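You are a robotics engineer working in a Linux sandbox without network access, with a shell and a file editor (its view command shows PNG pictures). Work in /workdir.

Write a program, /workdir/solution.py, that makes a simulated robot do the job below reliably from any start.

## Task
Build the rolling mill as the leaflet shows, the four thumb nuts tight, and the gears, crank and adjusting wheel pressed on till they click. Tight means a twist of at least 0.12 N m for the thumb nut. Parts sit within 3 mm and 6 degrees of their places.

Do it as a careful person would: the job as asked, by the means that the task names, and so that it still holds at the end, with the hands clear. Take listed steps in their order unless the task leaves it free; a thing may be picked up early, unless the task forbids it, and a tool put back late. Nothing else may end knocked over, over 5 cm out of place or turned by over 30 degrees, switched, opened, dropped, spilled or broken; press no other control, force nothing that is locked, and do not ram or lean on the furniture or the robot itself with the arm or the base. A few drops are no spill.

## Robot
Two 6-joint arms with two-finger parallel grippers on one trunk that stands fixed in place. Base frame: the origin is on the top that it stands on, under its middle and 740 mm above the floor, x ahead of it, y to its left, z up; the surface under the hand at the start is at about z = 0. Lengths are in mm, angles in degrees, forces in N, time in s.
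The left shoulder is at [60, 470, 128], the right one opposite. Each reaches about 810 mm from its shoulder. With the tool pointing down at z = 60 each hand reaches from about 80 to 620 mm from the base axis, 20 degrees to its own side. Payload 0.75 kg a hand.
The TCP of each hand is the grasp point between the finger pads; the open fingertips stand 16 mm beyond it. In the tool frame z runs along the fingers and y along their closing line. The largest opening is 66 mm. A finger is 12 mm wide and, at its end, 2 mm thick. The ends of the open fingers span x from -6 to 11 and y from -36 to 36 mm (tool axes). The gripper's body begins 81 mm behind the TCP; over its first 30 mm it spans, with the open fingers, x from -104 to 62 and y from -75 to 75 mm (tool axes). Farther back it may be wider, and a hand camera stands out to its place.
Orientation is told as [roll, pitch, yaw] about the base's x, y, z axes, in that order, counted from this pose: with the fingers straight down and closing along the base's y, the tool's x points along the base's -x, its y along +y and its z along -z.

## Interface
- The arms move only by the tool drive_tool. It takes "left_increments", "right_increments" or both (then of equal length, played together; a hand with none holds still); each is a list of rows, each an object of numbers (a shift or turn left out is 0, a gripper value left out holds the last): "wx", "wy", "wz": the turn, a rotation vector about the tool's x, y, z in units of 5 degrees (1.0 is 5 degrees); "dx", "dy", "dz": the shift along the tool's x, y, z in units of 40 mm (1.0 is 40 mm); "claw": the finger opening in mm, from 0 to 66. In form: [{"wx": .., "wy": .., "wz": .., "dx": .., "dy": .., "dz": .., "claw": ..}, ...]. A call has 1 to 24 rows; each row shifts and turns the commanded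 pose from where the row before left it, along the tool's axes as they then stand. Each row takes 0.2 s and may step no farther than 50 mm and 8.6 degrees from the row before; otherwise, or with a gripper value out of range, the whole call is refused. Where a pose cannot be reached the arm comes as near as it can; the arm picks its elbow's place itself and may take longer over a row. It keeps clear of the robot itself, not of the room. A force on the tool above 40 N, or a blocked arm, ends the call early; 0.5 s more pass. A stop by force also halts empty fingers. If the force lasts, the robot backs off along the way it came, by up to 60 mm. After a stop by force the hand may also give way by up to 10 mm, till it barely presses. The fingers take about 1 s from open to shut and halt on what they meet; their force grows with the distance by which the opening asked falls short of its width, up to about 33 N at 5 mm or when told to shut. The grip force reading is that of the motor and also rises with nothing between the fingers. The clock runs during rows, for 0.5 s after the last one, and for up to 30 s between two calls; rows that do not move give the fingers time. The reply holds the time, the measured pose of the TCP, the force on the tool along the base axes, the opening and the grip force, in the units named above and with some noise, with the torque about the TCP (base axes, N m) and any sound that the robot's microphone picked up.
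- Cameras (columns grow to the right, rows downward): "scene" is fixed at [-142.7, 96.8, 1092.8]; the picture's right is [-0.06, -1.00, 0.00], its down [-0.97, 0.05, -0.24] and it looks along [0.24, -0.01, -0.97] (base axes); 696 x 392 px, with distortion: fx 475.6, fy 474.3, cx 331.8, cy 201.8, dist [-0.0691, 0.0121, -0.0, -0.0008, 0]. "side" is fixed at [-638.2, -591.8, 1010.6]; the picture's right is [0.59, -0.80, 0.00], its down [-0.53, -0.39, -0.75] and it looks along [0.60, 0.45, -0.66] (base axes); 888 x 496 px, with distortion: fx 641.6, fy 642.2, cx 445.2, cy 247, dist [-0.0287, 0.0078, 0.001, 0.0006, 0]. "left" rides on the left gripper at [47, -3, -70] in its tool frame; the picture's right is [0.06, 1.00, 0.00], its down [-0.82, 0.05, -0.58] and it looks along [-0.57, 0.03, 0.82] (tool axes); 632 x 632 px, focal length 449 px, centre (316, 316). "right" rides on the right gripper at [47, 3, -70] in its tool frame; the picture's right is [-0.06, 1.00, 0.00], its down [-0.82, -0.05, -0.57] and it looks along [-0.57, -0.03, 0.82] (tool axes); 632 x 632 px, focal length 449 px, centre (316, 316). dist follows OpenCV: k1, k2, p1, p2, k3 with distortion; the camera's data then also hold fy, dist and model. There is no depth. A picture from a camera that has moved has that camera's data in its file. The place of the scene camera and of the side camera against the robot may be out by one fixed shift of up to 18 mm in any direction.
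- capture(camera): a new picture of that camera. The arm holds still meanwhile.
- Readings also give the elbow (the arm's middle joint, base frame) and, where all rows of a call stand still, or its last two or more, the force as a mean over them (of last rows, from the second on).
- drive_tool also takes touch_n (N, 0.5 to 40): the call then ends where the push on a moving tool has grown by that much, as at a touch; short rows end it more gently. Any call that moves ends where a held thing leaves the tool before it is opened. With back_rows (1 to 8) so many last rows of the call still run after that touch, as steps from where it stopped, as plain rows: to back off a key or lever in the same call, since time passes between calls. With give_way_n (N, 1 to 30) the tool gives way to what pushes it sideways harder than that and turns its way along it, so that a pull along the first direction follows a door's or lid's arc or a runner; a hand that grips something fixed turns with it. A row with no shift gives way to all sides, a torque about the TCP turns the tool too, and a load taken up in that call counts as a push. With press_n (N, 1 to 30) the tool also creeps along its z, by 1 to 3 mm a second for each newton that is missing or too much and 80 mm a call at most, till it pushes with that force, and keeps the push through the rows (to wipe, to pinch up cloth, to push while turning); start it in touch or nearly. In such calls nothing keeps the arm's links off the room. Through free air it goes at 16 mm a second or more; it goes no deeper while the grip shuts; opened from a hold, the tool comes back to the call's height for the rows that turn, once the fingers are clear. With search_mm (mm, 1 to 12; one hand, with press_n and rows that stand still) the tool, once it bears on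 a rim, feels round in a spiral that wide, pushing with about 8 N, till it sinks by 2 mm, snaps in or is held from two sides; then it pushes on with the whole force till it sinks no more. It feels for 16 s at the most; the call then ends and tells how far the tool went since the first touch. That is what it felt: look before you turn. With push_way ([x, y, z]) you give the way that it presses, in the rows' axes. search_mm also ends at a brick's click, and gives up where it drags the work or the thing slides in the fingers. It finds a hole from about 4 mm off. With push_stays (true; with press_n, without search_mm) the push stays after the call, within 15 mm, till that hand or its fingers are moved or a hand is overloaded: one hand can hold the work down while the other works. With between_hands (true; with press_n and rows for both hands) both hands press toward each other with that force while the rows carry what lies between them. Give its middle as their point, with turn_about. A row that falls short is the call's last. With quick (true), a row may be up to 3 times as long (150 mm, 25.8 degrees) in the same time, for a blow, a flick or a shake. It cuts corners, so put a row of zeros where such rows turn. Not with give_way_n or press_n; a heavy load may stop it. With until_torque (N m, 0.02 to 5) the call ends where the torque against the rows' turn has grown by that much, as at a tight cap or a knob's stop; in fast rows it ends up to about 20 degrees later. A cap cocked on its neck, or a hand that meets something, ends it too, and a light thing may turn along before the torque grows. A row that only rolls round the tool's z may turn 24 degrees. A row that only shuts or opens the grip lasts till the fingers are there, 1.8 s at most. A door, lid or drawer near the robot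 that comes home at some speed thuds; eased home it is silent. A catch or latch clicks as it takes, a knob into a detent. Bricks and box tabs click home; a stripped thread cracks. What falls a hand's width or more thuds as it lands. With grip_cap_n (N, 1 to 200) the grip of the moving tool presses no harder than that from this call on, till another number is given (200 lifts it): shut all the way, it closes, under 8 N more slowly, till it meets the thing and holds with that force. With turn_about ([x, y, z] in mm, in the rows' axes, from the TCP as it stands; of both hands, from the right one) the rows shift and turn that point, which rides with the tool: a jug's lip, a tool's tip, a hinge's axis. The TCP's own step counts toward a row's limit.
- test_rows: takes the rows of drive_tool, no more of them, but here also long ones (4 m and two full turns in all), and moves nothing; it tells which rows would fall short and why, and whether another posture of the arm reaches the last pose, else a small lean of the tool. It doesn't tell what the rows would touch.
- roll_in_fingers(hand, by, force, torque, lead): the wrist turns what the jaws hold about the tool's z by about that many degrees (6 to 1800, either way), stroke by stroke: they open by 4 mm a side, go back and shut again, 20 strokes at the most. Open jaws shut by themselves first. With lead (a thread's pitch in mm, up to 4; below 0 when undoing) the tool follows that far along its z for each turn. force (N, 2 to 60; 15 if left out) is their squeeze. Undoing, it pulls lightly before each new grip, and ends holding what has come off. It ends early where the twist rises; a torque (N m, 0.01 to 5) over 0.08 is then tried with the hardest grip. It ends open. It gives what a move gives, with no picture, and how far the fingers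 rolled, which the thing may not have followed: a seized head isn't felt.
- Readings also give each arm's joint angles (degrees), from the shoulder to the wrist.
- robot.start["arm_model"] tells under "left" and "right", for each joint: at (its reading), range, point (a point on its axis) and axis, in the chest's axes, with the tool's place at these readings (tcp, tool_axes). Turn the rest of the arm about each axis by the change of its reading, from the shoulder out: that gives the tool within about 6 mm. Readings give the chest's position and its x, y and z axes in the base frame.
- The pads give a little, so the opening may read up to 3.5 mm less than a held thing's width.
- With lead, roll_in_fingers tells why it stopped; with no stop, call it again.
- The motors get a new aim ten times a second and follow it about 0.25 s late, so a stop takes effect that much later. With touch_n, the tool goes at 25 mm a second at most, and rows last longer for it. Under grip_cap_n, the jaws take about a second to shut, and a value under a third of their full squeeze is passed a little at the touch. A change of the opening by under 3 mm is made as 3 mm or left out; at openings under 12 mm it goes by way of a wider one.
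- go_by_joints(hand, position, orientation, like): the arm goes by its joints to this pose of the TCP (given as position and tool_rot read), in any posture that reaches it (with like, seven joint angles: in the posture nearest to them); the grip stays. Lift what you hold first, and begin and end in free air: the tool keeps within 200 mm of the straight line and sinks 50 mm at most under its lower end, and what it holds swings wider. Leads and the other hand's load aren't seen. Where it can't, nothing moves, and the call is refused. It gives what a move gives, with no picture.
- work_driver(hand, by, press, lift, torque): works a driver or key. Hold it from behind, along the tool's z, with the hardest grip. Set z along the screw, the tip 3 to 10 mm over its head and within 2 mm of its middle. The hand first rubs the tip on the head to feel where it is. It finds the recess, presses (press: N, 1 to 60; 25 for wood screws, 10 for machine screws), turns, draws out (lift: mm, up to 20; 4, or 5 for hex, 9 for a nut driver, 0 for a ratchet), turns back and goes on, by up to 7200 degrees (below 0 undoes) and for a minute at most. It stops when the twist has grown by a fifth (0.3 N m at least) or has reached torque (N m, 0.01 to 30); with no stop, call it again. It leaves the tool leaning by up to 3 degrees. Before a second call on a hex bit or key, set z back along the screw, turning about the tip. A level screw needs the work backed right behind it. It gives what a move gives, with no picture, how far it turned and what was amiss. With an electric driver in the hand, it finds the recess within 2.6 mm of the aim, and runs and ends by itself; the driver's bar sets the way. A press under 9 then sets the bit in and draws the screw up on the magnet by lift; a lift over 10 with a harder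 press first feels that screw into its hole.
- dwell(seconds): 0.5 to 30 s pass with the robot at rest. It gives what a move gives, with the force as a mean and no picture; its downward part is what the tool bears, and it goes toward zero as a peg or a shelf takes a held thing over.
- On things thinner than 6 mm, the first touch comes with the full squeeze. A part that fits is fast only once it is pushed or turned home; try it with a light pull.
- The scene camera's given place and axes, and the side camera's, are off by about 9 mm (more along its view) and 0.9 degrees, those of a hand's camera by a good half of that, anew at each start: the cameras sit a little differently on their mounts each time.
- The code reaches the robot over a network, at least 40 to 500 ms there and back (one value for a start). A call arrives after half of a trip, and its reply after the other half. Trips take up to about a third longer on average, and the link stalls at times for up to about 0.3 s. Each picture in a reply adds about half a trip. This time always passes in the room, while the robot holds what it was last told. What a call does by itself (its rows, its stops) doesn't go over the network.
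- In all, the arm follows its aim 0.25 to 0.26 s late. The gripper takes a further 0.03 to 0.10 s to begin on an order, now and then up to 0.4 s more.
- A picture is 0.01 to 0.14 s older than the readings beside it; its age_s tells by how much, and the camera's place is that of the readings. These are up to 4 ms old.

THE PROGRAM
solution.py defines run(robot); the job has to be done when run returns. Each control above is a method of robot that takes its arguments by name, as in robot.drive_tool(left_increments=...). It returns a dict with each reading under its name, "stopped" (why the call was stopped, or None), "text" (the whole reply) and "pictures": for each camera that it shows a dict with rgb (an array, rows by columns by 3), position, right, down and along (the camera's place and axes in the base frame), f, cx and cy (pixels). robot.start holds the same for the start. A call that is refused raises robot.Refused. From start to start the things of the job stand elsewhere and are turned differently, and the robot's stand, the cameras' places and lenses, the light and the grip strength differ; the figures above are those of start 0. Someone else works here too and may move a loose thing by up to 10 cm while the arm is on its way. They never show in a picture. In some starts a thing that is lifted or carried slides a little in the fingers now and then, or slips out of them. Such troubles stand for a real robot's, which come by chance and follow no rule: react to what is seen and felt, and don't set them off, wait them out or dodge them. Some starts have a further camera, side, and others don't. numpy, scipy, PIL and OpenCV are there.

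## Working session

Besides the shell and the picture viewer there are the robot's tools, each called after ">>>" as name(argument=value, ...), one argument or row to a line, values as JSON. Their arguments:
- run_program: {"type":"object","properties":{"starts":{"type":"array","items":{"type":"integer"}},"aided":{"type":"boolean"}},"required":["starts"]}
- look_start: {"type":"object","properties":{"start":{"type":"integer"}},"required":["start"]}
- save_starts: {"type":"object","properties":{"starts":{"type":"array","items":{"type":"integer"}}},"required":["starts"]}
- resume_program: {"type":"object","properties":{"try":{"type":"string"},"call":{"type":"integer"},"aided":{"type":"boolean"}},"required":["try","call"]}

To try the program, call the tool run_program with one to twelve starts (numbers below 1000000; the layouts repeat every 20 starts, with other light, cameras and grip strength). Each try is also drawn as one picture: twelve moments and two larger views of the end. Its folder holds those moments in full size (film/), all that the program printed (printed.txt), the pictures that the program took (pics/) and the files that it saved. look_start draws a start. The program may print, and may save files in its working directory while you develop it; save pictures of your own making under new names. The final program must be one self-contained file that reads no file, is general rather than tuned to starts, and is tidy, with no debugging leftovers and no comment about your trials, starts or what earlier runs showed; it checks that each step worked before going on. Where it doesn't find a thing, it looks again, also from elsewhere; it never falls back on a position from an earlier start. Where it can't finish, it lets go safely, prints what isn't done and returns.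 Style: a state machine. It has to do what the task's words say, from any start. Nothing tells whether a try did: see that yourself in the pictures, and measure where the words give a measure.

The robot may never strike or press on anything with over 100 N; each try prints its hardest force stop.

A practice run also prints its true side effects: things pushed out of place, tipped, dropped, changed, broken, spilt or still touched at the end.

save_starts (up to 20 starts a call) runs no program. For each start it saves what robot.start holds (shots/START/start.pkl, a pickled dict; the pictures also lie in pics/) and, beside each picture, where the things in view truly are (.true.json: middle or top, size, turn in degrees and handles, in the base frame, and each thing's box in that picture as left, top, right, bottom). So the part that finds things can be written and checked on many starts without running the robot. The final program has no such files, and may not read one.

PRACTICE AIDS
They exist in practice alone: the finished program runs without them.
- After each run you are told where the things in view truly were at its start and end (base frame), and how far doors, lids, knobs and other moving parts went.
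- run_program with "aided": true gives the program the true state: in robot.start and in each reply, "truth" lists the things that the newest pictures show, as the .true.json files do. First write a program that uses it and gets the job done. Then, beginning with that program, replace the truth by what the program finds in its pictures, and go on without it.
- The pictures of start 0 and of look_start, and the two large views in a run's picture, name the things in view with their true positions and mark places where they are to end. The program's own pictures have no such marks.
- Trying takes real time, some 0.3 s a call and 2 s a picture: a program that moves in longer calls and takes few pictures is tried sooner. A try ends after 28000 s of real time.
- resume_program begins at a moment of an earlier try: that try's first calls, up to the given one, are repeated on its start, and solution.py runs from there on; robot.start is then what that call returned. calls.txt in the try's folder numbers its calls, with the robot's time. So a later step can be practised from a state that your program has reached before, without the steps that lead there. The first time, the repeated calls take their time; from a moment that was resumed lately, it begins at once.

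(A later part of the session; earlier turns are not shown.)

>>> run_program(
  starts=[60,61,64,66,69,72,74,78],
  aided=true,
)

```text
start 60: the program ran to its end; ended at 1625 s after 631 calls; force stops 0; side effects: none; picture: runs/033_start60/film.png
truly, at the start (base frame, mm): mill frame middle [129.0, 60.0, 73.0], turned -80.0 degrees; bottom bearing middle [68.0, 297.0, 16.0], turned -90.0 degrees; bottom bearing middle [153.0, 297.0, 16.0], turned -90.0 degrees; spacer bearing middle [68.0, 245.0, 23.0], turned -90.0 degrees; spacer bearing middle [153.0, 245.0, 23.0], turned -90.0 degrees; pressure block middle [67.0, 193.0, 17.0], turned -90.0 degrees; pressure block middle [152.0, 193.0, 17.0], turned -90.0 degrees; plain roller middle [210.0, -248.0, 22.0], turned -5.0 degrees; grooved roller middle [276.0, -246.0, 22.0], turned -5.0 degrees; yoke middle [234.0, 244.0, 22.0], turned -90.0 degrees; thumb nut middle [36.0, -149.0, 13.0], turned -95.0 degrees; thumb nut middle [31.0, -201.0, 13.0], turned -95.0 degrees; thumb nut middle [26.0, -252.0, 13.0], turned -95.0 degrees; thumb nut middle [21.0, -304.0, 13.0], turned -95.0 degrees; gear middle [151.0, -163.0, 13.0], turned -95.0 degrees; gear middle [145.0, -229.0, 13.0], turned -95.0 degrees
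truly, at the end (base frame, mm): mill frame middle [129.0, 60.0, 73.0], turned -80.0 degrees; bottom bearing middle [67.0, 298.0, 16.0], turned 89.0 degrees; bottom bearing middle [153.0, 297.0, 16.0], turned -90.0 degrees; spacer bearing middle [68.0, 245.0, 23.0], turned -90.0 degrees; spacer bearing middle [153.0, 245.0, 23.0], turned -91.0 degrees; pressure block middle [67.0, 192.0, 17.0], turned -91.0 degrees; pressure block middle [152.0, 193.0, 17.0], turned -90.0 degrees; plain roller middle [210.0, -248.0, 22.0], turned -5.0 degrees; grooved roller middle [276.0, -246.0, 22.0], turned -5.0 degrees; yoke middle [234.0, 244.0, 22.0], turned -90.0 degrees; thumb nut middle [36.0, -149.0, 13.0], turned -95.0 degrees; thumb nut middle [31.0, -201.0, 13.0], turned -95.0 degrees; thumb nut middle [26.0, -252.0, 13.0], turned -95.0 degrees; thumb nut middle [21.0, -304.0, 13.0], turned -95.0 degrees; gear middle [151.0, -163.0, 13.0], turned -95.0 degrees; gear middle [145.0, -229.0, 13.0], turned -95.0 degrees
Not done: crank
failed crank
The rolling mill is built.
real 2437 s, 631 calls

start 61: the program ran to its end; ended at 518 s after 171 calls; force stops 0; side effects: none; picture: runs/033_start61/film.png
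truly, at the start (base frame, mm): mill frame middle [203.0, 16.0, 73.0], turned -117.0 degrees; bottom bearing middle [55.0, 284.0, 16.0], turned -82.0 degrees; bottom bearing middle [139.0, 296.0, 16.0], turned -82.0 degrees; spacer bearing middle [62.0, 232.0, 23.0], turned -82.0 degrees; spacer bearing middle [146.0, 244.0, 23.0], turned -82.0 degrees; pressure block middle [70.0, 181.0, 17.0], turned -82.0 degrees; pressure block middle [154.0, 193.0, 17.0], turned -82.0 degrees; plain roller middle [213.0, -228.0, 22.0], turned 1.0 degrees; grooved roller middle [278.0, -218.0, 22.0], turned 1.0 degrees; yoke middle [227.0, 256.0, 22.0], turned -82.0 degrees; thumb nut middle [29.0, -148.0, 13.0], turned -89.0 degrees; thumb nut middle [30.0, -200.0, 13.0], turned -89.0 degrees; thumb nut middle [31.0, -252.0, 13.0], turned -89.0 degrees; thumb nut middle [32.0, -304.0, 13.0], turned -89.0 degrees; gear middle [145.0, -150.0, 13.0], turned -89.0 degrees; gear middle [146.0, -216.0, 13.0], turned -89.0 degrees
truly, at the end (base frame, mm): mill frame middle [203.0, 16.0, 73.0], turned -117.0 degrees; bottom bearing middle [55.0, 283.0, 16.0], turned 98.0 degrees; bottom bearing middle [139.0, 296.0, 16.0], turned -82.0 degrees; spacer bearing middle [62.0, 232.0, 23.0], turned -82.0 degrees; spacer bearing middle [146.0, 244.0, 23.0], turned -82.0 degrees; pressure block middle [71.0, 184.0, 17.0], turned 98.0 degrees; pressure block middle [154.0, 193.0, 17.0], turned -82.0 degrees; plain roller middle [213.0, -228.0, 22.0], turned 1.0 degrees; grooved roller middle [278.0, -218.0, 22.0], turned 1.0 degrees; yoke middle [227.0, 256.0, 22.0], turned -82.0 degrees; thumb nut middle [29.0, -148.0, 13.0], turned -89.0 degrees; thumb nut middle [30.0, -200.0, 13.0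], turned -89.0 degrees; thumb nut middle [31.0, -252.0, 13.0], turned -89.0 degrees; thumb nut middle [32.0, -304.0, 13.0], turned -89.0 degrees; gear middle [145.0, -150.0, 13.0], turned -89.0 degrees; gear middle [146.0, -216.0, 13.0], turned -89.0 degrees
The rolling mill is built.
real 992 s, 171 calls

start 64: the program ran to its end; ended at 567 s after 243 calls; force stops 0; side effects: none; picture: runs/033_start64/film.png
truly, at the start (base frame, mm): mill frame middle [131.0, 22.0, 73.0], turned -70.0 degrees; bottom bearing middle [91.0, 281.0, 16.0], turned -88.0 degrees; bottom bearing middle [176.0, 284.0, 16.0], turned -88.0 degrees; spacer bearing middle [93.0, 229.0, 23.0], turned -88.0 degrees; spacer bearing middle [178.0, 232.0, 23.0], turned -88.0 degrees; pressure block middle [95.0, 177.0, 17.0], turned -88.0 degrees; pressure block middle [180.0, 180.0, 17.0], turned -88.0 degrees; plain roller middle [215.0, -223.0, 22.0], turned 3.0 degrees; grooved roller middle [280.0, -211.0, 22.0], turned 3.0 degrees; yoke middle [259.0, 236.0, 22.0], turned -88.0 degrees; thumb nut middle [28.0, -148.0, 13.0], turned -87.0 degrees; thumb nut middle [31.0, -200.0, 13.0], turned -87.0 degrees; thumb nut middle [33.0, -252.0, 13.0], turned -87.0 degrees; thumb nut middle [36.0, -304.0, 13.0], turned -87.0 degrees; gear middle [144.0, -147.0, 13.0], turned -87.0 degrees; gear middle [148.0, -213.0, 13.0], turned -87.0 degrees
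truly, at the end (base frame, mm): mill frame middle [131.0, 22.0, 73.0], turned -70.0 degrees; bottom bearing middle [91.0, 280.0, 16.0], turned -87.0 degrees; bottom bearing middle [176.0, 284.0, 16.0], turned -87.0 degrees; spacer bearing middle [93.0, 229.0, 23.0], turned -87.0 degrees; spacer bearing middle [179.0, 232.0, 23.0], turned -88.0 degrees; pressure block middle [97.0, 178.0, 17.0], turned -88.0 degrees; pressure block middle [181.0, 180.0, 17.0], turned -84.0 degrees; plain roller middle [215.0, -223.0, 22.0], turned 3.0 degrees; grooved roller middle [279.0, -211.0, 22.0], turned 3.0 degrees; yoke middle [259.0, 236.0, 22.0], turned -87.0 degrees; thumb nut middle [28.0, -149.0, 13.0], turned -87.0 degrees; thumb nut middle [31.0, -201.0, 13.0], turned -87.0 degrees; thumb nut middle [33.0, -252.0, 13.0], turned -87.0 degrees; thumb nut middle [36.0, -304.0, 13.0], turned -87.0 degrees; gear middle [144.0, -147.0, 13.0], turned -87.0 degrees; gear middle [147.0, -213.0, 13.0], turned -87.0 degrees
The rolling mill is built.
real 1063 s, 243 calls

start 66: the program ran to its end; ended at 422 s after 179 calls; force stops 0; side effects: none; picture: runs/033_start66/film.png
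truly, at the start (base frame, mm): mill frame middle [169.0, -2.0, 73.0], turned -61.0 degrees; bottom bearing middle [70.0, 294.0, 16.0], turned -103.0 degrees; bottom bearing middle [153.0, 275.0, 16.0], turned -103.0 degrees; spacer bearing middle [58.0, 243.0, 23.0], turned -103.0 degrees; spacer bearing middle [141.0, 224.0, 23.0], turned -103.0 degrees; pressure block middle [47.0, 192.0, 17.0], turned -103.0 degrees; pressure block middle [130.0, 174.0, 17.0], turned -103.0 degrees; plain roller middle [216.0, -251.0, 22.0], turned -3.0 degrees; grooved roller middle [282.0, -246.0, 22.0], turned -3.0 degrees; yoke middle [220.0, 207.0, 22.0], turned -103.0 degrees; thumb nut middle [38.0, -158.0, 13.0], turned -93.0 degrees; thumb nut middle [35.0, -210.0, 13.0], turned -93.0 degrees; thumb nut middle [33.0, -262.0, 13.0], turned -93.0 degrees; thumb nut middle [30.0, -314.0, 13.0], turned -93.0 degrees; gear middle [154.0, -169.0, 13.0], turned -93.0 degrees; gear middle [150.0, -235.0, 13.0], turned -93.0 degrees
truly, at the end (base frame, mm): mill frame middle [168.0, -2.0, 73.0], turned -61.0 degrees; bottom bearing middle [70.0, 294.0, 16.0], turned -103.0 degrees; bottom bearing middle [151.0, 275.0, 16.0], turned 78.0 degrees; spacer bearing middle [58.0, 243.0, 23.0], turned -103.0 degrees; spacer bearing middle [141.0, 224.0, 23.0], turned -103.0 degrees; pressure block middle [47.0, 192.0, 17.0], turned -103.0 degrees; pressure block middle [130.0, 173.0, 17.0], turned 78.0 degrees; plain roller middle [216.0, -251.0, 22.0], turned -3.0 degrees; grooved roller middle [282.0, -246.0, 22.0], turned -3.0 degrees; yoke middle [220.0, 207.0, 22.0], turned -103.0 degrees; thumb nut middle [38.0, -158.0, 13.0], turned -93.0 degrees; thumb nut middle [36.0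, -210.0, 13.0], turned -93.0 degrees; thumb nut middle [33.0, -262.0, 13.0], turned -93.0 degrees; thumb nut middle [30.0, -314.0, 13.0], turned -93.0 degrees; gear middle [154.0, -169.0, 13.0], turned -93.0 degrees; gear middle [152.0, -235.0, 13.0], turned 139.0 degrees
The rolling mill is built.
real 877 s, 179 calls

start 69: the program ran to its end; ended at 448 s after 174 calls; force stops 0; side effects: none; picture: runs/033_start69/film.png
truly, at the start (base frame, mm): mill frame middle [188.0, 47.0, 73.0], turned -114.0 degrees; bottom bearing middle [59.0, 295.0, 16.0], turned -90.0 degrees; bottom bearing middle [144.0, 296.0, 16.0], turned -90.0 degrees; spacer bearing middle [59.0, 243.0, 23.0], turned -90.0 degrees; spacer bearing middle [144.0, 244.0, 23.0], turned -90.0 degrees; pressure block middle [59.0, 191.0, 17.0], turned -90.0 degrees; pressure block middle [144.0, 192.0, 17.0], turned -90.0 degrees; plain roller middle [204.0, -255.0, 22.0], turned -9.0 degrees; grooved roller middle [270.0, -256.0, 22.0], turned -9.0 degrees; yoke middle [225.0, 244.0, 22.0], turned -90.0 degrees; thumb nut middle [36.0, -145.0, 13.0], turned -99.0 degrees; thumb nut middle [28.0, -196.0, 13.0], turned -99.0 degrees; thumb nut middle [20.0, -247.0, 13.0], turned -99.0 degrees; thumb nut middle [12.0, -299.0, 13.0], turned -99.0 degrees; gear middle [150.0, -166.0, 13.0], turned -99.0 degrees; gear middle [140.0, -232.0, 13.0], turned -99.0 degrees
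truly, at the end (base frame, mm): mill frame middle [188.0, 47.0, 73.0], turned -114.0 degrees; bottom bearing middle [57.0, 294.0, 16.0], turned 90.0 degrees; bottom bearing middle [144.0, 295.0, 16.0], turned -90.0 degrees; spacer bearing middle [59.0, 243.0, 23.0], turned -90.0 degrees; spacer bearing middle [144.0, 243.0, 23.0], turned -90.0 degrees; pressure block middle [59.0, 191.0, 17.0], turned -90.0 degrees; pressure block middle [142.0, 192.0, 17.0], turned 90.0 degrees; plain roller middle [204.0, -255.0, 22.0], turned -9.0 degrees; grooved roller middle [270.0, -256.0, 22.0], turned -9.0 degrees; yoke middle [225.0, 244.0, 22.0], turned -90.0 degrees; thumb nut middle [36.0, -144.0, 13.0], turned -99.0 degrees; thumb nut middle [28.0, -199.0, 13.0], turned -90.0 degrees; thumb nut middle [20.0, -247.0, 13.0], turned -99.0 degrees; thumb nut middle [12.0, -299.0, 13.0], turned -99.0 degrees; gear middle [150.0, -166.0, 13.0], turned -99.0 degrees; gear middle [140.0, -231.0, 13.0], turned -99.0 degrees
The rolling mill is built.
real 805 s, 174 calls

start 72: the program ran to its end; ended at 808 s after 194 calls; force stops 0; side effects: none; picture: runs/033_start72/film.png
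truly, at the start (base frame, mm): mill frame middle [172.0, 46.0, 73.0], turned -116.0 degrees; bottom bearing middle [67.0, 297.0, 16.0], turned -85.0 degrees; bottom bearing middle [152.0, 304.0, 16.0], turned -85.0 degrees; spacer bearing middle [71.0, 245.0, 23.0], turned -85.0 degrees; spacer bearing middle [156.0, 252.0, 23.0], turned -85.0 degrees; pressure block middle [76.0, 193.0, 17.0], turned -85.0 degrees; pressure block middle [160.0, 200.0, 17.0], turned -85.0 degrees; plain roller middle [186.0, -246.0, 22.0], turned 0.0 degrees; grooved roller middle [251.0, -238.0, 22.0], turned 0.0 degrees; yoke middle [237.0, 259.0, 22.0], turned -85.0 degrees; thumb nut middle [4.0, -162.0, 13.0], turned -90.0 degrees; thumb nut middle [3.0, -214.0, 13.0], turned -90.0 degrees; thumb nut middle [3.0, -266.0, 13.0], turned -90.0 degrees; thumb nut middle [3.0, -318.0, 13.0], turned -90.0 degrees; gear middle [120.0, -166.0, 13.0], turned -90.0 degrees; gear middle [119.0, -232.0, 13.0], turned -90.0 degrees
truly, at the end (base frame, mm): mill frame middle [172.0, 46.0, 73.0], turned -116.0 degrees; bottom bearing middle [67.0, 297.0, 16.0], turned -85.0 degrees; bottom bearing middle [152.0, 306.0, 16.0], turned 95.0 degrees; spacer bearing middle [72.0, 245.0, 23.0], turned -85.0 degrees; spacer bearing middle [156.0, 252.0, 23.0], turned -85.0 degrees; pressure block middle [76.0, 193.0, 17.0], turned -85.0 degrees; pressure block middle [161.0, 200.0, 17.0], turned -85.0 degrees; plain roller middle [186.0, -246.0, 22.0], turned 0.0 degrees; grooved roller middle [251.0, -238.0, 22.0], turned 0.0 degrees; yoke middle [237.0, 259.0, 22.0], turned -85.0 degrees; thumb nut middle [4.0, -162.0, 13.0], turned -90.0 degrees; thumb nut middle [3.0, -214.0, 13.0],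 turned -90.0 degrees; thumb nut middle [3.0, -266.0, 13.0], turned -90.0 degrees; thumb nut middle [3.0, -318.0, 13.0], turned -90.0 degrees; gear middle [120.0, -166.0, 13.0], turned -90.0 degrees; gear middle [119.0, -232.0, 13.0], turned -90.0 degrees
Setback in reach: the left arm was stopped: out of reach
The rolling mill is built.
real 1364 s, 194 calls

start 74: the program ran to its end; ended at 642 s after 247 calls; force stops 0; side effects: none; picture: runs/033_start74/film.png
truly, at the start (base frame, mm): mill frame middle [189.0, 14.0, 73.0], turned -68.0 degrees; bottom bearing middle [61.0, 280.0, 16.0], turned -76.0 degrees; bottom bearing middle [143.0, 300.0, 16.0], turned -76.0 degrees; spacer bearing middle [73.0, 229.0, 23.0], turned -76.0 degrees; spacer bearing middle [156.0, 250.0, 23.0], turned -76.0 degrees; pressure block middle [86.0, 179.0, 17.0], turned -76.0 degrees; pressure block middle [168.0, 199.0, 17.0], turned -76.0 degrees; plain roller middle [210.0, -232.0, 22.0], turned -2.0 degrees; grooved roller middle [276.0, -226.0, 22.0], turned -2.0 degrees; yoke middle [234.0, 269.0, 22.0], turned -76.0 degrees; thumb nut middle [30.0, -143.0, 13.0], turned -92.0 degrees; thumb nut middle [29.0, -195.0, 13.0], turned -92.0 degrees; thumb nut middle [27.0, -247.0, 13.0], turned -92.0 degrees; thumb nut middle [25.0, -299.0, 13.0], turned -92.0 degrees; gear middle [146.0, -151.0, 13.0], turned -92.0 degrees; gear middle [144.0, -217.0, 13.0], turned -92.0 degrees
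truly, at the end (base frame, mm): mill frame middle [189.0, 14.0, 73.0], turned -68.0 degrees; bottom bearing middle [61.0, 279.0, 16.0], turned -76.0 degrees; bottom bearing middle [144.0, 299.0, 16.0], turned -76.0 degrees; spacer bearing middle [73.0, 229.0, 23.0], turned -76.0 degrees; spacer bearing middle [156.0, 250.0, 23.0], turned -76.0 degrees; pressure block middle [84.0, 176.0, 17.0], turned -76.0 degrees; pressure block middle [168.0, 194.0, 17.0], turned -80.0 degrees; plain roller middle [210.0, -232.0, 22.0], turned -2.0 degrees; grooved roller middle [276.0, -226.0, 22.0], turned -2.0 degrees; yoke middle [234.0, 269.0, 22.0], turned -76.0 degrees; thumb nut middle [30.0, -143.0, 13.0], turned -92.0 degrees; thumb nut middle [29.0, -195.0, 13.0], turned -92.0 degrees; thumb nut middle [29.0, -249.0, 13.0], turned 30.0 degrees; thumb nut middle [25.0, -299.0, 13.0], turned -92.0 degrees; gear middle [146.0, -151.0, 13.0], turned -92.0 degrees; gear middle [144.0, -217.0, 13.0], turned -92.0 degrees
The rolling mill is built.
real 1081 s, 247 calls

start 78: the program ran to its end; ended at 671 s after 252 calls; force stops 1, the hardest at 65 N; side effects: none; picture: runs/033_start78/film.png
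truly, at the start (base frame, mm): mill frame middle [202.0, 39.0, 73.0], turned -115.0 degrees; bottom bearing middle [60.0, 303.0, 16.0], turned -94.0 degrees; bottom bearing middle [145.0, 297.0, 16.0], turned -94.0 degrees; spacer bearing middle [57.0, 251.0, 23.0], turned -94.0 degrees; spacer bearing middle [141.0, 245.0, 23.0], turned -94.0 degrees; pressure block middle [53.0, 199.0, 17.0], turned -94.0 degrees; pressure block middle [138.0, 193.0, 17.0], turned -94.0 degrees; plain roller middle [197.0, -234.0, 22.0], turned 3.0 degrees; grooved roller middle [261.0, -222.0, 22.0], turned 3.0 degrees; yoke middle [222.0, 240.0, 22.0], turned -94.0 degrees; thumb nut middle [10.0, -160.0, 13.0], turned -87.0 degrees; thumb nut middle [12.0, -212.0, 13.0], turned -87.0 degrees; thumb nut middle [15.0, -264.0, 13.0], turned -87.0 degrees; thumb nut middle [18.0, -316.0, 13.0], turned -87.0 degrees; gear middle [126.0, -158.0, 13.0], turned -87.0 degrees; gear middle [129.0, -224.0, 13.0], turned -87.0 degrees
truly, at the end (base frame, mm): mill frame middle [170.0, 39.0, 73.0], turned -120.0 degrees; bottom bearing middle [60.0, 303.0, 16.0], turned -94.0 degrees; bottom bearing middle [145.0, 297.0, 16.0], turned -94.0 degrees; spacer bearing middle [57.0, 251.0, 23.0], turned -94.0 degrees; spacer bearing middle [141.0, 244.0, 23.0], turned 86.0 degrees; pressure block middle [53.0, 199.0, 17.0], turned -94.0 degrees; pressure block middle [137.0, 194.0, 17.0], turned -94.0 degrees; plain roller middle [197.0, -234.0, 22.0], turned 3.0 degrees; grooved roller middle [261.0, -222.0, 22.0], turned 3.0 degrees; yoke middle [222.0, 240.0, 22.0], turned -94.0 degrees; thumb nut middle [10.0, -160.0, 13.0], turned -87.0 degrees; thumb nut middle [12.0, -212.0,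 13.0], turned -87.0 degrees; thumb nut middle [15.0, -264.0, 13.0], turned -87.0 degrees; thumb nut middle [18.0, -316.0, 13.0], turned -87.0 degrees; gear middle [126.0, -158.0, 13.0], turned -87.0 degrees; gear middle [129.0, -224.0, 13.0], turned -87.0 degrees
Setback in reach: something is in the left hand's way
Setback in reach: the left arm was stopped: stopped in row 5 (left hand): the force on the tool passed its limit at 65 N (the readings are from after the stop); the commanded pose is now the measured one
The rolling mill is built.
real 1108 s, 252 calls
```

```bash
cd /workdir; ls runs | tail -20; wc -l src/*; for s in 60 61 64 66 69 72 74 78; do echo "== $s"; grep -E "RESULT|SETBACK|forget|LET FALL" runs/033_start$s/log.txt | cut -c1-220; done
```

```text
032_start60
032_start61
032_start63
032_start64
032_start66
032_start68
032_start69
032_start72
032_start74
032_start75
032_start77
032_start78
033_start60
033_start61
033_start64
033_start66
033_start69
033_start72
033_start74
033_start78
    18 src/00_head.py
    90 src/10_geometry.py
   149 src/20_shape.py
   177 src/30_parts.py
   232 src/40_view.py
    97 src/45_fallen.py
    86 src/50_belief.py
    74 src/55_joints.py
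   266 src/60_hand.py
   319 src/70_bench.py
   121 src/80_steps.py
   482 src/90_machine.py
  2111 total
== 60
[  49  226] LET FALL bottom bearing row 6 at [ 84.3  194.91 129.88]
[  49  227]   forget bottom bearing [ 84.3  194.91 129.88]
[  82  398]   forget bottom bearing [439.41 429.99   9.78]
[ 114  568]   forget bottom bearing [439.42 429.97   9.78]
[ 146  703]   forget bottom bearing [449.87 419.41  10.06]
[ 179  849]   forget bottom bearing [335.86 439.98   5.04]
[ 201  938] RESULT held bottom bearing fallen True picks 5 setbacks 1 736s at [340. 441.  40.] tilt 0 head -0 TRUE off [ 7. -4. -0.] tilt 0
[ 226  980] LET FALL bottom bearing row 5 at [ 92.75 161.37 150.14]
[ 226  980]   forget bottom bearing [ 92.75 161.37 150.14]
[ 260 1082]   forget bottom bearing [449.56 430.02   0.42]
[ 281 1155] RESULT held bottom bearing fallen True picks 2 setbacks 1 197s at [454. 430.  40.] tilt 0 head 0 TRUE off [ 6. -5.  1.] tilt 0
[ 308 1227] LET FALL crank row 7 at [219.39 -60.38  70.17]
[ 308 1227]   forget crank [219.39 -60.38  70.17]
[ 341 1344]   forget crank [ 338.61 -454.31    5.43]
[ 371 1442]   forget crank [ 335.3  -455.89    0.36]
[ 401 1546]   forget crank [ 342.42 -450.75    0.45]
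[ 432 1659]   forget crank [ 335.35 -455.93    0.38]
[ 462 1769]   forget crank [ 335.5  -455.85    0.3 ]
[ 493 1880]   forget crank [ 326.64 -456.69    1.35]
[ 523 1986]   forget crank [ 335.3  -455.96    0.45]
[ 554 2097]   forget crank [ 406.2  -433.38    0.26]
[ 585 2213]   forget crank [ 335.29 -455.97    0.47]
[ 616 2326]   forget crank [ 467.   -430.26    1.17]
[ 630 2436] RESULT failed crank 1236s
== 61
[  48  235] LET FALL pressure block row 5 at [147.89  87.87 172.39]
[  48  235]   forget pressure block [147.89  87.87 172.39]
[  70  351] RESULT held pressure block fallen True picks 1 setbacks 1 140s at [115. 110.  40.] tilt 0 head -52 TRUE off [-1. -2. -0.] tilt 0
[  95  422] LET FALL bottom bearing row 3 at [103.63 175.12 111.69]
[  95  422]   forget bottom bearing [103.63 175.12 111.69]
[  99  429]   forget spacer bearing [ 61.6  230.59   6.16]
[ 158  956] RESULT held bottom bearing fallen True picks 1 setbacks 1 562s at [ 68. 236.  79.] tilt 0 head -65 TRUE off [-1. -0.  1.] tilt 0
== 64
[  51  255] LET FALL spacer bearing row 3 at [202.07 157.63 114.33]
[  51  255]   forget spacer bearing [202.07 157.63 114.33]
[  84  416]   forget spacer bearing [322.86 437.42   4.12]
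[ 105  545] RESULT held spacer bearing fallen True picks 2 setbacks 1 312s at [322. 443.  46.] tilt 0 head -158 TRUE off [18. -5. -1.] tilt 180
[ 129  603] LET FALL pressure block row 5 at [119.89 112.42 143.23]
[ 129  603]   forget pressure block [119.89 112.42 143.23]
[ 162  752]   forget pressure block [327.89 439.3    2.27]
[ 183  868] RESULT held pressure block fallen True picks 2 setbacks 1 289s at [333. 449.  39.] tilt 0 head -158 TRUE off [19. -5. -2.] tilt 0
[ 208  916] LET FALL crank row 7 at [232.85 -87.66  80.23]
[ 208  916]   forget crank [232.85 -87.66  80.23]
[ 230 1040] RESULT held crank fallen True picks 1 setbacks 1 150s at [ 205. -142.   35.] tilt 2 head -118
[ 239 1056] SETBACK put_down crank Setback('the right arm was stopped: out of reach')
== 66
[  47  220] SETBACK grasp bottom bearing Setback('the left arm was stopped: stopped in row 3 (left hand): the held thing left the tool; the commanded pose is now the measured one')
[  47  220]   forget bottom bearing [151.01 273.17  37.13]
[  70  350] RESULT held bottom bearing fallen True picks 1 setbacks 1 148s at [151. 273.  46.] tilt 0 head -100 TRUE off [-1. -2. -0.] tilt 0
[  95  428] LET FALL pressure block row 7 at [159.5   60.97 184.07]
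[  95  428]   forget pressure block [159.5   60.97 184.07]
[ 118  576] RESULT held pressure block fallen True picks 1 setbacks 1 178s at [151.  93.  40.] tilt 1 head 46 TRUE off [ 0. -2. -1.] tilt 0
[ 144  658] LET FALL gear row 6 at [ 277.02 -170.16  112.57]
[ 144  658]   forget gear [ 277.02 -170.16  112.57]
[ 166  838] RESULT held gear fallen True picks 1 setbacks 1 226s at [ 182. -220.   41.] tilt 1 head 12 TRUE off [ 4.  1. -1.] tilt 1
== 69
[  44  239] LET FALL pressure block row 3 at [157.21 136.86 139.7 ]
[  44  239]   forget pressure block [157.21 136.86 139.7 ]
[  67  373] RESULT held pressure block fallen True picks 1 setbacks 1 158s at [147. 176.  47.] tilt 3 head -91 TRUE off [-3. -1.  1.] tilt 2
[  92  458] LET FALL bottom bearing row 6 at [ 98.15 123.62 159.95]
[  92  458]   forget bottom bearing [ 98.15 123.62 159.95]
[ 113  565] RESULT held bottom bearing fallen True picks 1 setbacks 1 137s at [ 72. 194.  67.] tilt 1 head 83 TRUE off [-4. -1. -0.] tilt 0
[ 140  642] LET FALL thumb nut row 7 at [114.07 -77.44 183.02]
[ 140  642]   forget thumb nut [114.07 -77.44 183.02]
[ 162  774] RESULT held thumb nut fallen True picks 1 setbacks 1 172s at [  89. -145.   42.] tilt 1 head -109 TRUE off [-6.  1. -1.] tilt 0
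== 72
[  68  592] LET FALL bottom bearing row 3 at [177.28 208.96 128.13]
[  68  592]   forget bottom bearing [177.28 208.96 128.13]
[ 134 1214] SETBACK reach bottom bearing Setback('the left arm was stopped: out of reach')
[ 160 1262]   forget bottom bearing [333.77 440.03   3.25]
[ 182 1332] RESULT held bottom bearing fallen True picks 3 setbacks 2 770s at [338. 439.  42.] tilt 0 head 180 TRUE off [ 0.  3. -0.] tilt 0
== 74
[  50  245] LET FALL pressure block row 3 at [109.13  93.49 144.83]
[  50  245]   forget pressure block [109.13  93.49 144.83]
[  85  434]   forget pressure block [331.78 439.99   1.64]
[ 107  580] RESULT held pressure block fallen True picks 2 setbacks 1 359s at [334. 440.  44.] tilt 1 head 180 TRUE off [ 1. -2.  3.] tilt 0
[ 133  649] LET FALL bottom bearing row 5 at [186.44 181.27 139.56]
[ 133  649]   forget bottom bearing [186.44 181.27 139.56]
[ 167  835]   forget bottom bearing [449.58 430.     0.36]
[ 188  928] RESULT held bottom bearing fallen True picks 2 setbacks 1 316s at [454. 428.  45.] tilt 1 head -1 TRUE off [ 2. -2.  4.] tilt 0
[ 212  969] LET FALL thumb nut row 6 at [ 113.91 -116.54  135.77]
[ 212  969]   forget thumb nut [ 113.91 -116.54  135.77]
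[ 235 1061] RESULT held thumb nut fallen True picks 1 setbacks 1 112s at [  48. -157.   43.] tilt 2 head -113 TRUE off [ 1. -2.  1.] tilt 179
== 78
[  46  215] LET FALL pressure block row 5 at [170.35  83.04 181.69]
[  46  215]   forget pressure block [170.35  83.04 181.69]
[  60  349] SETBACK reach pressure block Setback("something is in the left hand's way")
[  66  367] SETBACK reach pressure block Setback('the left arm was stopped: stopped in row 5 (left hand): the force on the tool passed its limit at 65 N (the readings are from after the stop); the commanded pose is now t
[  94  461]   forget pressure block [329.72 440.     0.26]
[ 116  592] RESULT held pressure block fallen True picks 4 setbacks 3 409s at [331. 441.  40.] tilt 0 head -180 TRUE off [ 5. -7.  0.] tilt 0
[ 140  659] LET FALL spacer bearing row 5 at [167.92 138.44 182.54]
[ 140  659]   forget spacer bearing [167.92 138.44 182.54]
[ 173  829]   forget spacer bearing [329.58 439.89   0.31]
[ 194  931] RESULT held spacer bearing fallen True picks 2 setbacks 1 305s at [333. 441.  46.] tilt 0 head 21 TRUE off [ 5. -7.  0.] tilt 180
[ 219  976] LET FALL adjusting wheel row 6 at [186.54 -85.5  163.24]
[ 219  976]   forget adjusting wheel [186.54 -85.5  163.24]
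[ 241 1094] RESULT held adjusting wheel fallen True picks 1 setbacks 1 141s at [ 174. -146.   36.] tilt 1 head -62
```

```bash
cd /workdir; wc -c src/*; cat src/90_machine.py | head -250
```

```text
   600 src/00_head.py
  2054 src/10_geometry.py
  7602 src/20_shape.py
  7063 src/30_parts.py
 13134 src/40_view.py
  5134 src/45_fallen.py
  3138 src/50_belief.py
  3621 src/55_joints.py
 12900 src/60_hand.py
 17270 src/70_bench.py
  5215 src/80_steps.py
 22927 src/90_machine.py
100658 total
# ---------------------------------------------------------------- the state machine

HELD_DOUBT = spread(1.5, 0.4, 1.5, 1.5, 3.0, 1.5)
SEATED_DOUBT = spread(0.5, 0.5, 1.5, 0.7, 0.7, 0.7)
LEEWAY = {"lay": (2.5, 2.5), "screw": (2.5, 2.5), "press": (2.5, 4.5), "rest": (9, 3)}  # across and along the seat's axis
FULL_ROLL = 160
BINDING, TIGHT = 0.16, 0.24  # N m; a reading of the twist includes up to 0.1 of the wrist's friction
HARDEST_PUSH = 34.0
PATIENCE = 8


class Assembly:
    """Takes the leaflet's steps in order.  Each state is a method that returns the next one.

    survey > choose > reach > grasp > carry > align > insert > release > check > choose ... > finish
    A nut goes from insert by screw, rounds of stroke, lift and regrip, and tighten to release.
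    A push fit goes by press, a gear by shift_grip before that, and one that sticks by wriggle.
    A part that has fallen over goes from grasp by set_upright and put_down back to search.
    A setback in any state leads to recover, from there back into the step, to put_down or to
    search, and to give_up if a step has too many.
    """

    def __init__(self, robot):
        self.robot, self.bench, self.steps = robot, Bench(robot), leaflet()
        self.hand = self.bench.hands["left"]
        self.part = self.grip = self.seat = self.origin = None
        self.setbacks, self.rounds, self.tried = 0, 0, []
        self.surveyed = self.bound = self.fast = False

    def run(self, state):
        while state is not None:
            try:
                state = state()
            except (Setback, self.robot.Refused) as setback:
                print(f"Setback in {state.__name__}: {setback}")
                self.setbacks += 1
                state = self.recover if self.setbacks <= PATIENCE else self.give_up

    # -------- planning

    @property
    def step(self):
        return self.steps[0]

    def use(self, hand):
        if hand is not self.hand:
            self.bench.park(self.hand)
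        self.hand = hand

    def awkwardness(self, hand, poses, width, but=None, roll=0):
        """How crowded some poses of a hand are, how nearly they straighten elbow and wrist, and how far they twist the wrist."""
        cost = sum(self.bench.crowding(hand, pose, hand.hull(width), but) for pose in poses)
        if np.isinf(cost):
            return cost
        postures = np.array([hand.posture(pose) for pose in poses])
        cost += np.sum(np.maximum([36, 45] - np.abs(postures[:, [2, 4]]), 0) ** 2 / [10, 40])
        return cost + np.sum((postures[0, [3, 5]] - [0, hand.joints.sign * roll]) ** 2) / 1600

    def sweep(self, hand):
        """The ends of the longest range over which a hand's wrist may roll at the step's seat."""
        rolls = np.arange(-FULL_ROLL, FULL_ROLL + 1, 20)
        angles = hand.joints.solve(self.bench.frame.pose @ self.step.seat @ DOWNWARD @ shift(z=-FINGERTIP), False)
        if angles is None:
            raise Setback(f"a post is out of the {hand.side} arm's reach")
        postures = [np.r_[(angles - hand.joints.local)[:5], hand.joints.sign * roll] for roll in rolls]
        gaps = self.bench.clearances(hand, postures, BODY)[:, 1:].min(axis=1)
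        clear = gaps >= min(6, np.median(gaps))
        runs = [rolls[list(run)] for free, run in itertools.groupby(range(len(rolls)), clear.__getitem__) if free]
        return max(runs, key=len)[[0, -1]]

    def best_seat(self, hand, grip):
        """Of the step's equal seats, the one that suits a grip best, and its awkwardness."""
        step, options = self.step, []
        roll = self.sweep(hand)[0] + 15 if step.manner == "screw" else 0
        for seat in (step.seat @ spin for spin in alike(step.kind)):
            poses = [self.bench.frame.pose @ seat @ shift(z=height) @ grip for height in (step.early, step.reach + 8)]
            options.append((self.awkwardness(hand, poses, HOLDS[step.kind].width + 8, self.part, roll), seat))
        return min(options, key=lambda option: option[0])

    def risk(self, hand, part, grip):
        """How far the open fingers would run into things beside a fallen part, and how often this grip has been tried."""
        tool, hull = part.pose @ grip.pose, hand.hull(min(grip.width + 8, 66))
        postures = [hand.posture(shift(*height * rise(tool)) @ tool) for height in (0, 5, 12, 24, 44)]
        if any(posture is None for posture in postures):
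            return np.inf
        gaps = self.bench.clearances(hand, postures, hull).min(axis=0)
        gaps[1] += TRAY_FLOOR + 1 - min(part.kind.shape.lowest(part.pose), TRAY_FLOOR)
        again = sum(gap < 8 and angle < 20 for gap, angle in (apart(tool, other) for other in self.tried))
        return 60 * np.sum(np.maximum(1.5 - gaps, 0) ** 2) + 400 * again

    def picks(self, hand, part, seat_costs):
        """The grips on a part, each with what it costs to take the part so and to bring it where it is to go."""
        if not part.fallen or tilt_of(part.pose) < 22:
            for (cost, upright), spin in itertools.product(seat_costs, alike(part.kind)):
                yield cost, Grip(spin @ upright, HOLDS[part.kind].width)
        for grip in righting_grips(part) if part.fallen else ():
            yield min(cost for cost, _ in seat_costs) + 250 + best_rest(part.kind, grip.pose)[0], grip

    def best_pick(self, hand):
        """The loose part of the step's kind that suits a hand best, and the grip on it; None if it reaches none."""
        loose = self.bench.loose(self.step.kind)
        seat_costs = [(self.best_seat(hand, upright)[0], upright) for upright in HOLDS[self.step.kind].grips()]
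        for parts in ([part for part in loose if part.parent is self.bench.frame or part.fallen and len(self.tried) < 6], loose):
            options = [(cost + self.awkwardness(hand, [part.pose @ grip.pose], grip.width + 14, part)
                        + (self.risk(hand, part, grip) if part.fallen else 0), part, grip)
                       for part in parts for cost, grip in self.picks(hand, part, seat_costs)]
            cost, *pick = min(options, key=lambda option: option[0], default=(np.inf,))
            if np.isfinite(cost):
                return pick
        return None

    # -------- where the part is

    @property
    def lift_way(self):
        """The way along which the part is approached and lifted."""
        return self.origin[:3, 2] if tilt_of(self.origin) > 60 and not self.grip.righting else rise(self.origin @ self.grip.pose)

    def before_grip(self, height):
        """The tool's pose so far short of its grip on the part."""
        return shift(*height * self.lift_way) @ self.part.pose @ self.grip.pose

    def before_seat(self, height):
        """The tool's pose that holds the part so far short of its seat."""
        return self.bench.frame.pose @ self.seat @ shift(z=height) @ inverse(self.part.local)

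    def off_seat(self):
        """Where the part is, in its seat's axes."""
        return to_twist(inverse(self.bench.frame.pose @ self.seat) @ self.part.pose)

    def before_nut(self, height):
        """The tool's pose, rolled back for a stroke, so far short of its grip on the nut on its thread."""
        return self.bench.frame.pose @ self.seat @ shift(z=max(self.off_seat()[2] - 3, 1) + height) @ self.grip.pose

    @property
    def way(self):
        return -(self.bench.frame.pose @ self.seat)[:3, 2]

    @property
    def guided(self):
        """Whether the part is on its posts or its shaft."""
        if self.seat is None or self.part not in self.bench.things:
            return False
        return np.hypot(*self.off_seat()[:2]) < (20 if self.step.manner == "press" else 12) and self.off_seat()[2] < self.step.reach + 2

    @property
    def gripped(self):
        return -5 < self.hand.width - self.grip.width < 2.5

    @property
    def held_doubt(self):
        return carried(self.grip.pose) @ HELD_DOUBT @ carried(self.grip.pose).T

    def lost(self, why):
        self.bench.forget(self.part)
        return Setback(f"the {self.part.kind.name} {why}")

    def spot(self):
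        """A new look at the part where it lies."""
        if not self.bench.sight(self.bench.view(self.hand), self.hand, self.part, self.part.lying(PUSHED_DOUBT)):
            raise self.lost("is not where it was")

    def feel(self, view):
        """Sees how the part lies in the fingers, where it may have slid."""
        self.part.fade(1.0, 0.05 * self.held_doubt)
        if not (self.gripped and self.bench.sight(view, self.hand, self.part, 6 * self.held_doubt)):
            raise Setback(f"the {self.part.kind.name} is not seen in the fingers")

    def watch(self):
        """A new look at the held part and at the mill."""
        view = self.bench.view(self.hand)
        self.feel(view)
        self.bench.sight_mill(view, self.hand)

    def lean(self, force):
        """Pushes with a force in the seat's axes, from the point on its axis that the part has reached."""
        posture = self.hand.posture(self.before_seat(self.off_seat()[2]), self.hand.wanted)
        self.hand.bear((self.bench.frame.pose @ self.seat)[:3, :3] @ force, posture)

    # -------- states: fetching a part

    def survey(self):
        """Finds the frame and the parts, and learns each arm's errors."""
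        for side in ("right", "left"):
            self.use(self.bench.hands[side])
            self.bench.calibrate(self.hand)
            self.bench.take_stock(self.hand)
        self.surveyed = True
        return self.search

    def search(self):
        """Looks for missing parts, from new sides after each setback."""
        bench = self.bench
        for spot in bench.lookouts():
            if not any(map(bench.missing, STOCK)):
                break
            self.use(bench.hands["left" if spot[1] > 0 else "right"])
            bench.look_for_strays(self.hand, spot, self.setbacks)
        bench.tumbled &= any(map(bench.missing, STOCK))
        return self.choose

    def choose(self):
        """Picks the part for the next step and the way to grip it."""
        self.part, self.seat, self.fast = None, None, False
        if not self.steps:
            return self.finish
        hand = self.bench.hands[self.step.side]
        pick = self.best_pick(hand)
        if pick is None and self.step.manner == "screw":
            self.steps.insert(0, handover("right" if hand.side == "left" else "left"))
            return self.choose
        if pick is None:
            raise Setback(f"there is no {self.step.kind.name} within reach")
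        self.use(hand)
        self.part, self.grip = pick
        self.origin = self.part.pose
        if self.part.fallen:
            self.tried.append(self.origin @ self.grip.pose)
        return self.reach if len(self.tried) <= PATIENCE + 2 else self.give_up

    def reach(self):
        """Brings the open fingers down round the part, looking again on the way."""
        bench, hand, part = self.bench, self.hand, self.part
        bench.travel(hand, bench.roomiest(hand, [self.before_grip(height) for height in (70, 55, 44, 36)]), claw=66)
        part.fade(1.0, part.lying(spread(2, 2, 0, 0, 0, 3)))
        self.spot()
        hand.glide(self.before_grip(30), claw=min(self.grip.width + (9 if part.fallen else 14), 66))
        hand.creep([self.before_grip(23)])
        self.spot()
        hand.creep([self.before_grip(height) for height in (16, 9, 4, 0)])
        return self.grasp

    def grasp(self):
        """Shuts the fingers on the part, lifts it, and sees how it lies in them."""
        hand, part = self.hand, self.part
        hand.grip(0)
        if not self.gripped:
            raise self.lost("is not between the fingers")
        self.origin, hand.held, hand.heard = part.pose, part, ""
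        part.attach(hand.tool, inverse(self.grip.pose), self.held_doubt)
        hand.glide(shift(*30 * self.lift_way) @ hand.tool.pose)
        hand.tool.fade(0.7, 0.5 * SLACK_DOUBT)
        self.feel(self.bench.view(hand))
        return self.set_upright if self.grip.righting else self.carry

    def set_upright(self):
        """Finds a free place on the bench, and the pose there that brings a fallen part nearest to upright."""
        hand, grip = self.hand, inverse(self.part.local)
        rest = best_rest(self.part.kind, grip)[1]
        places = [shift(x, y * hand.joints.sign) @ turn(Z, angle) @ rest for x, y in CLEARINGS for angle in range(0, 360, 20)]
```

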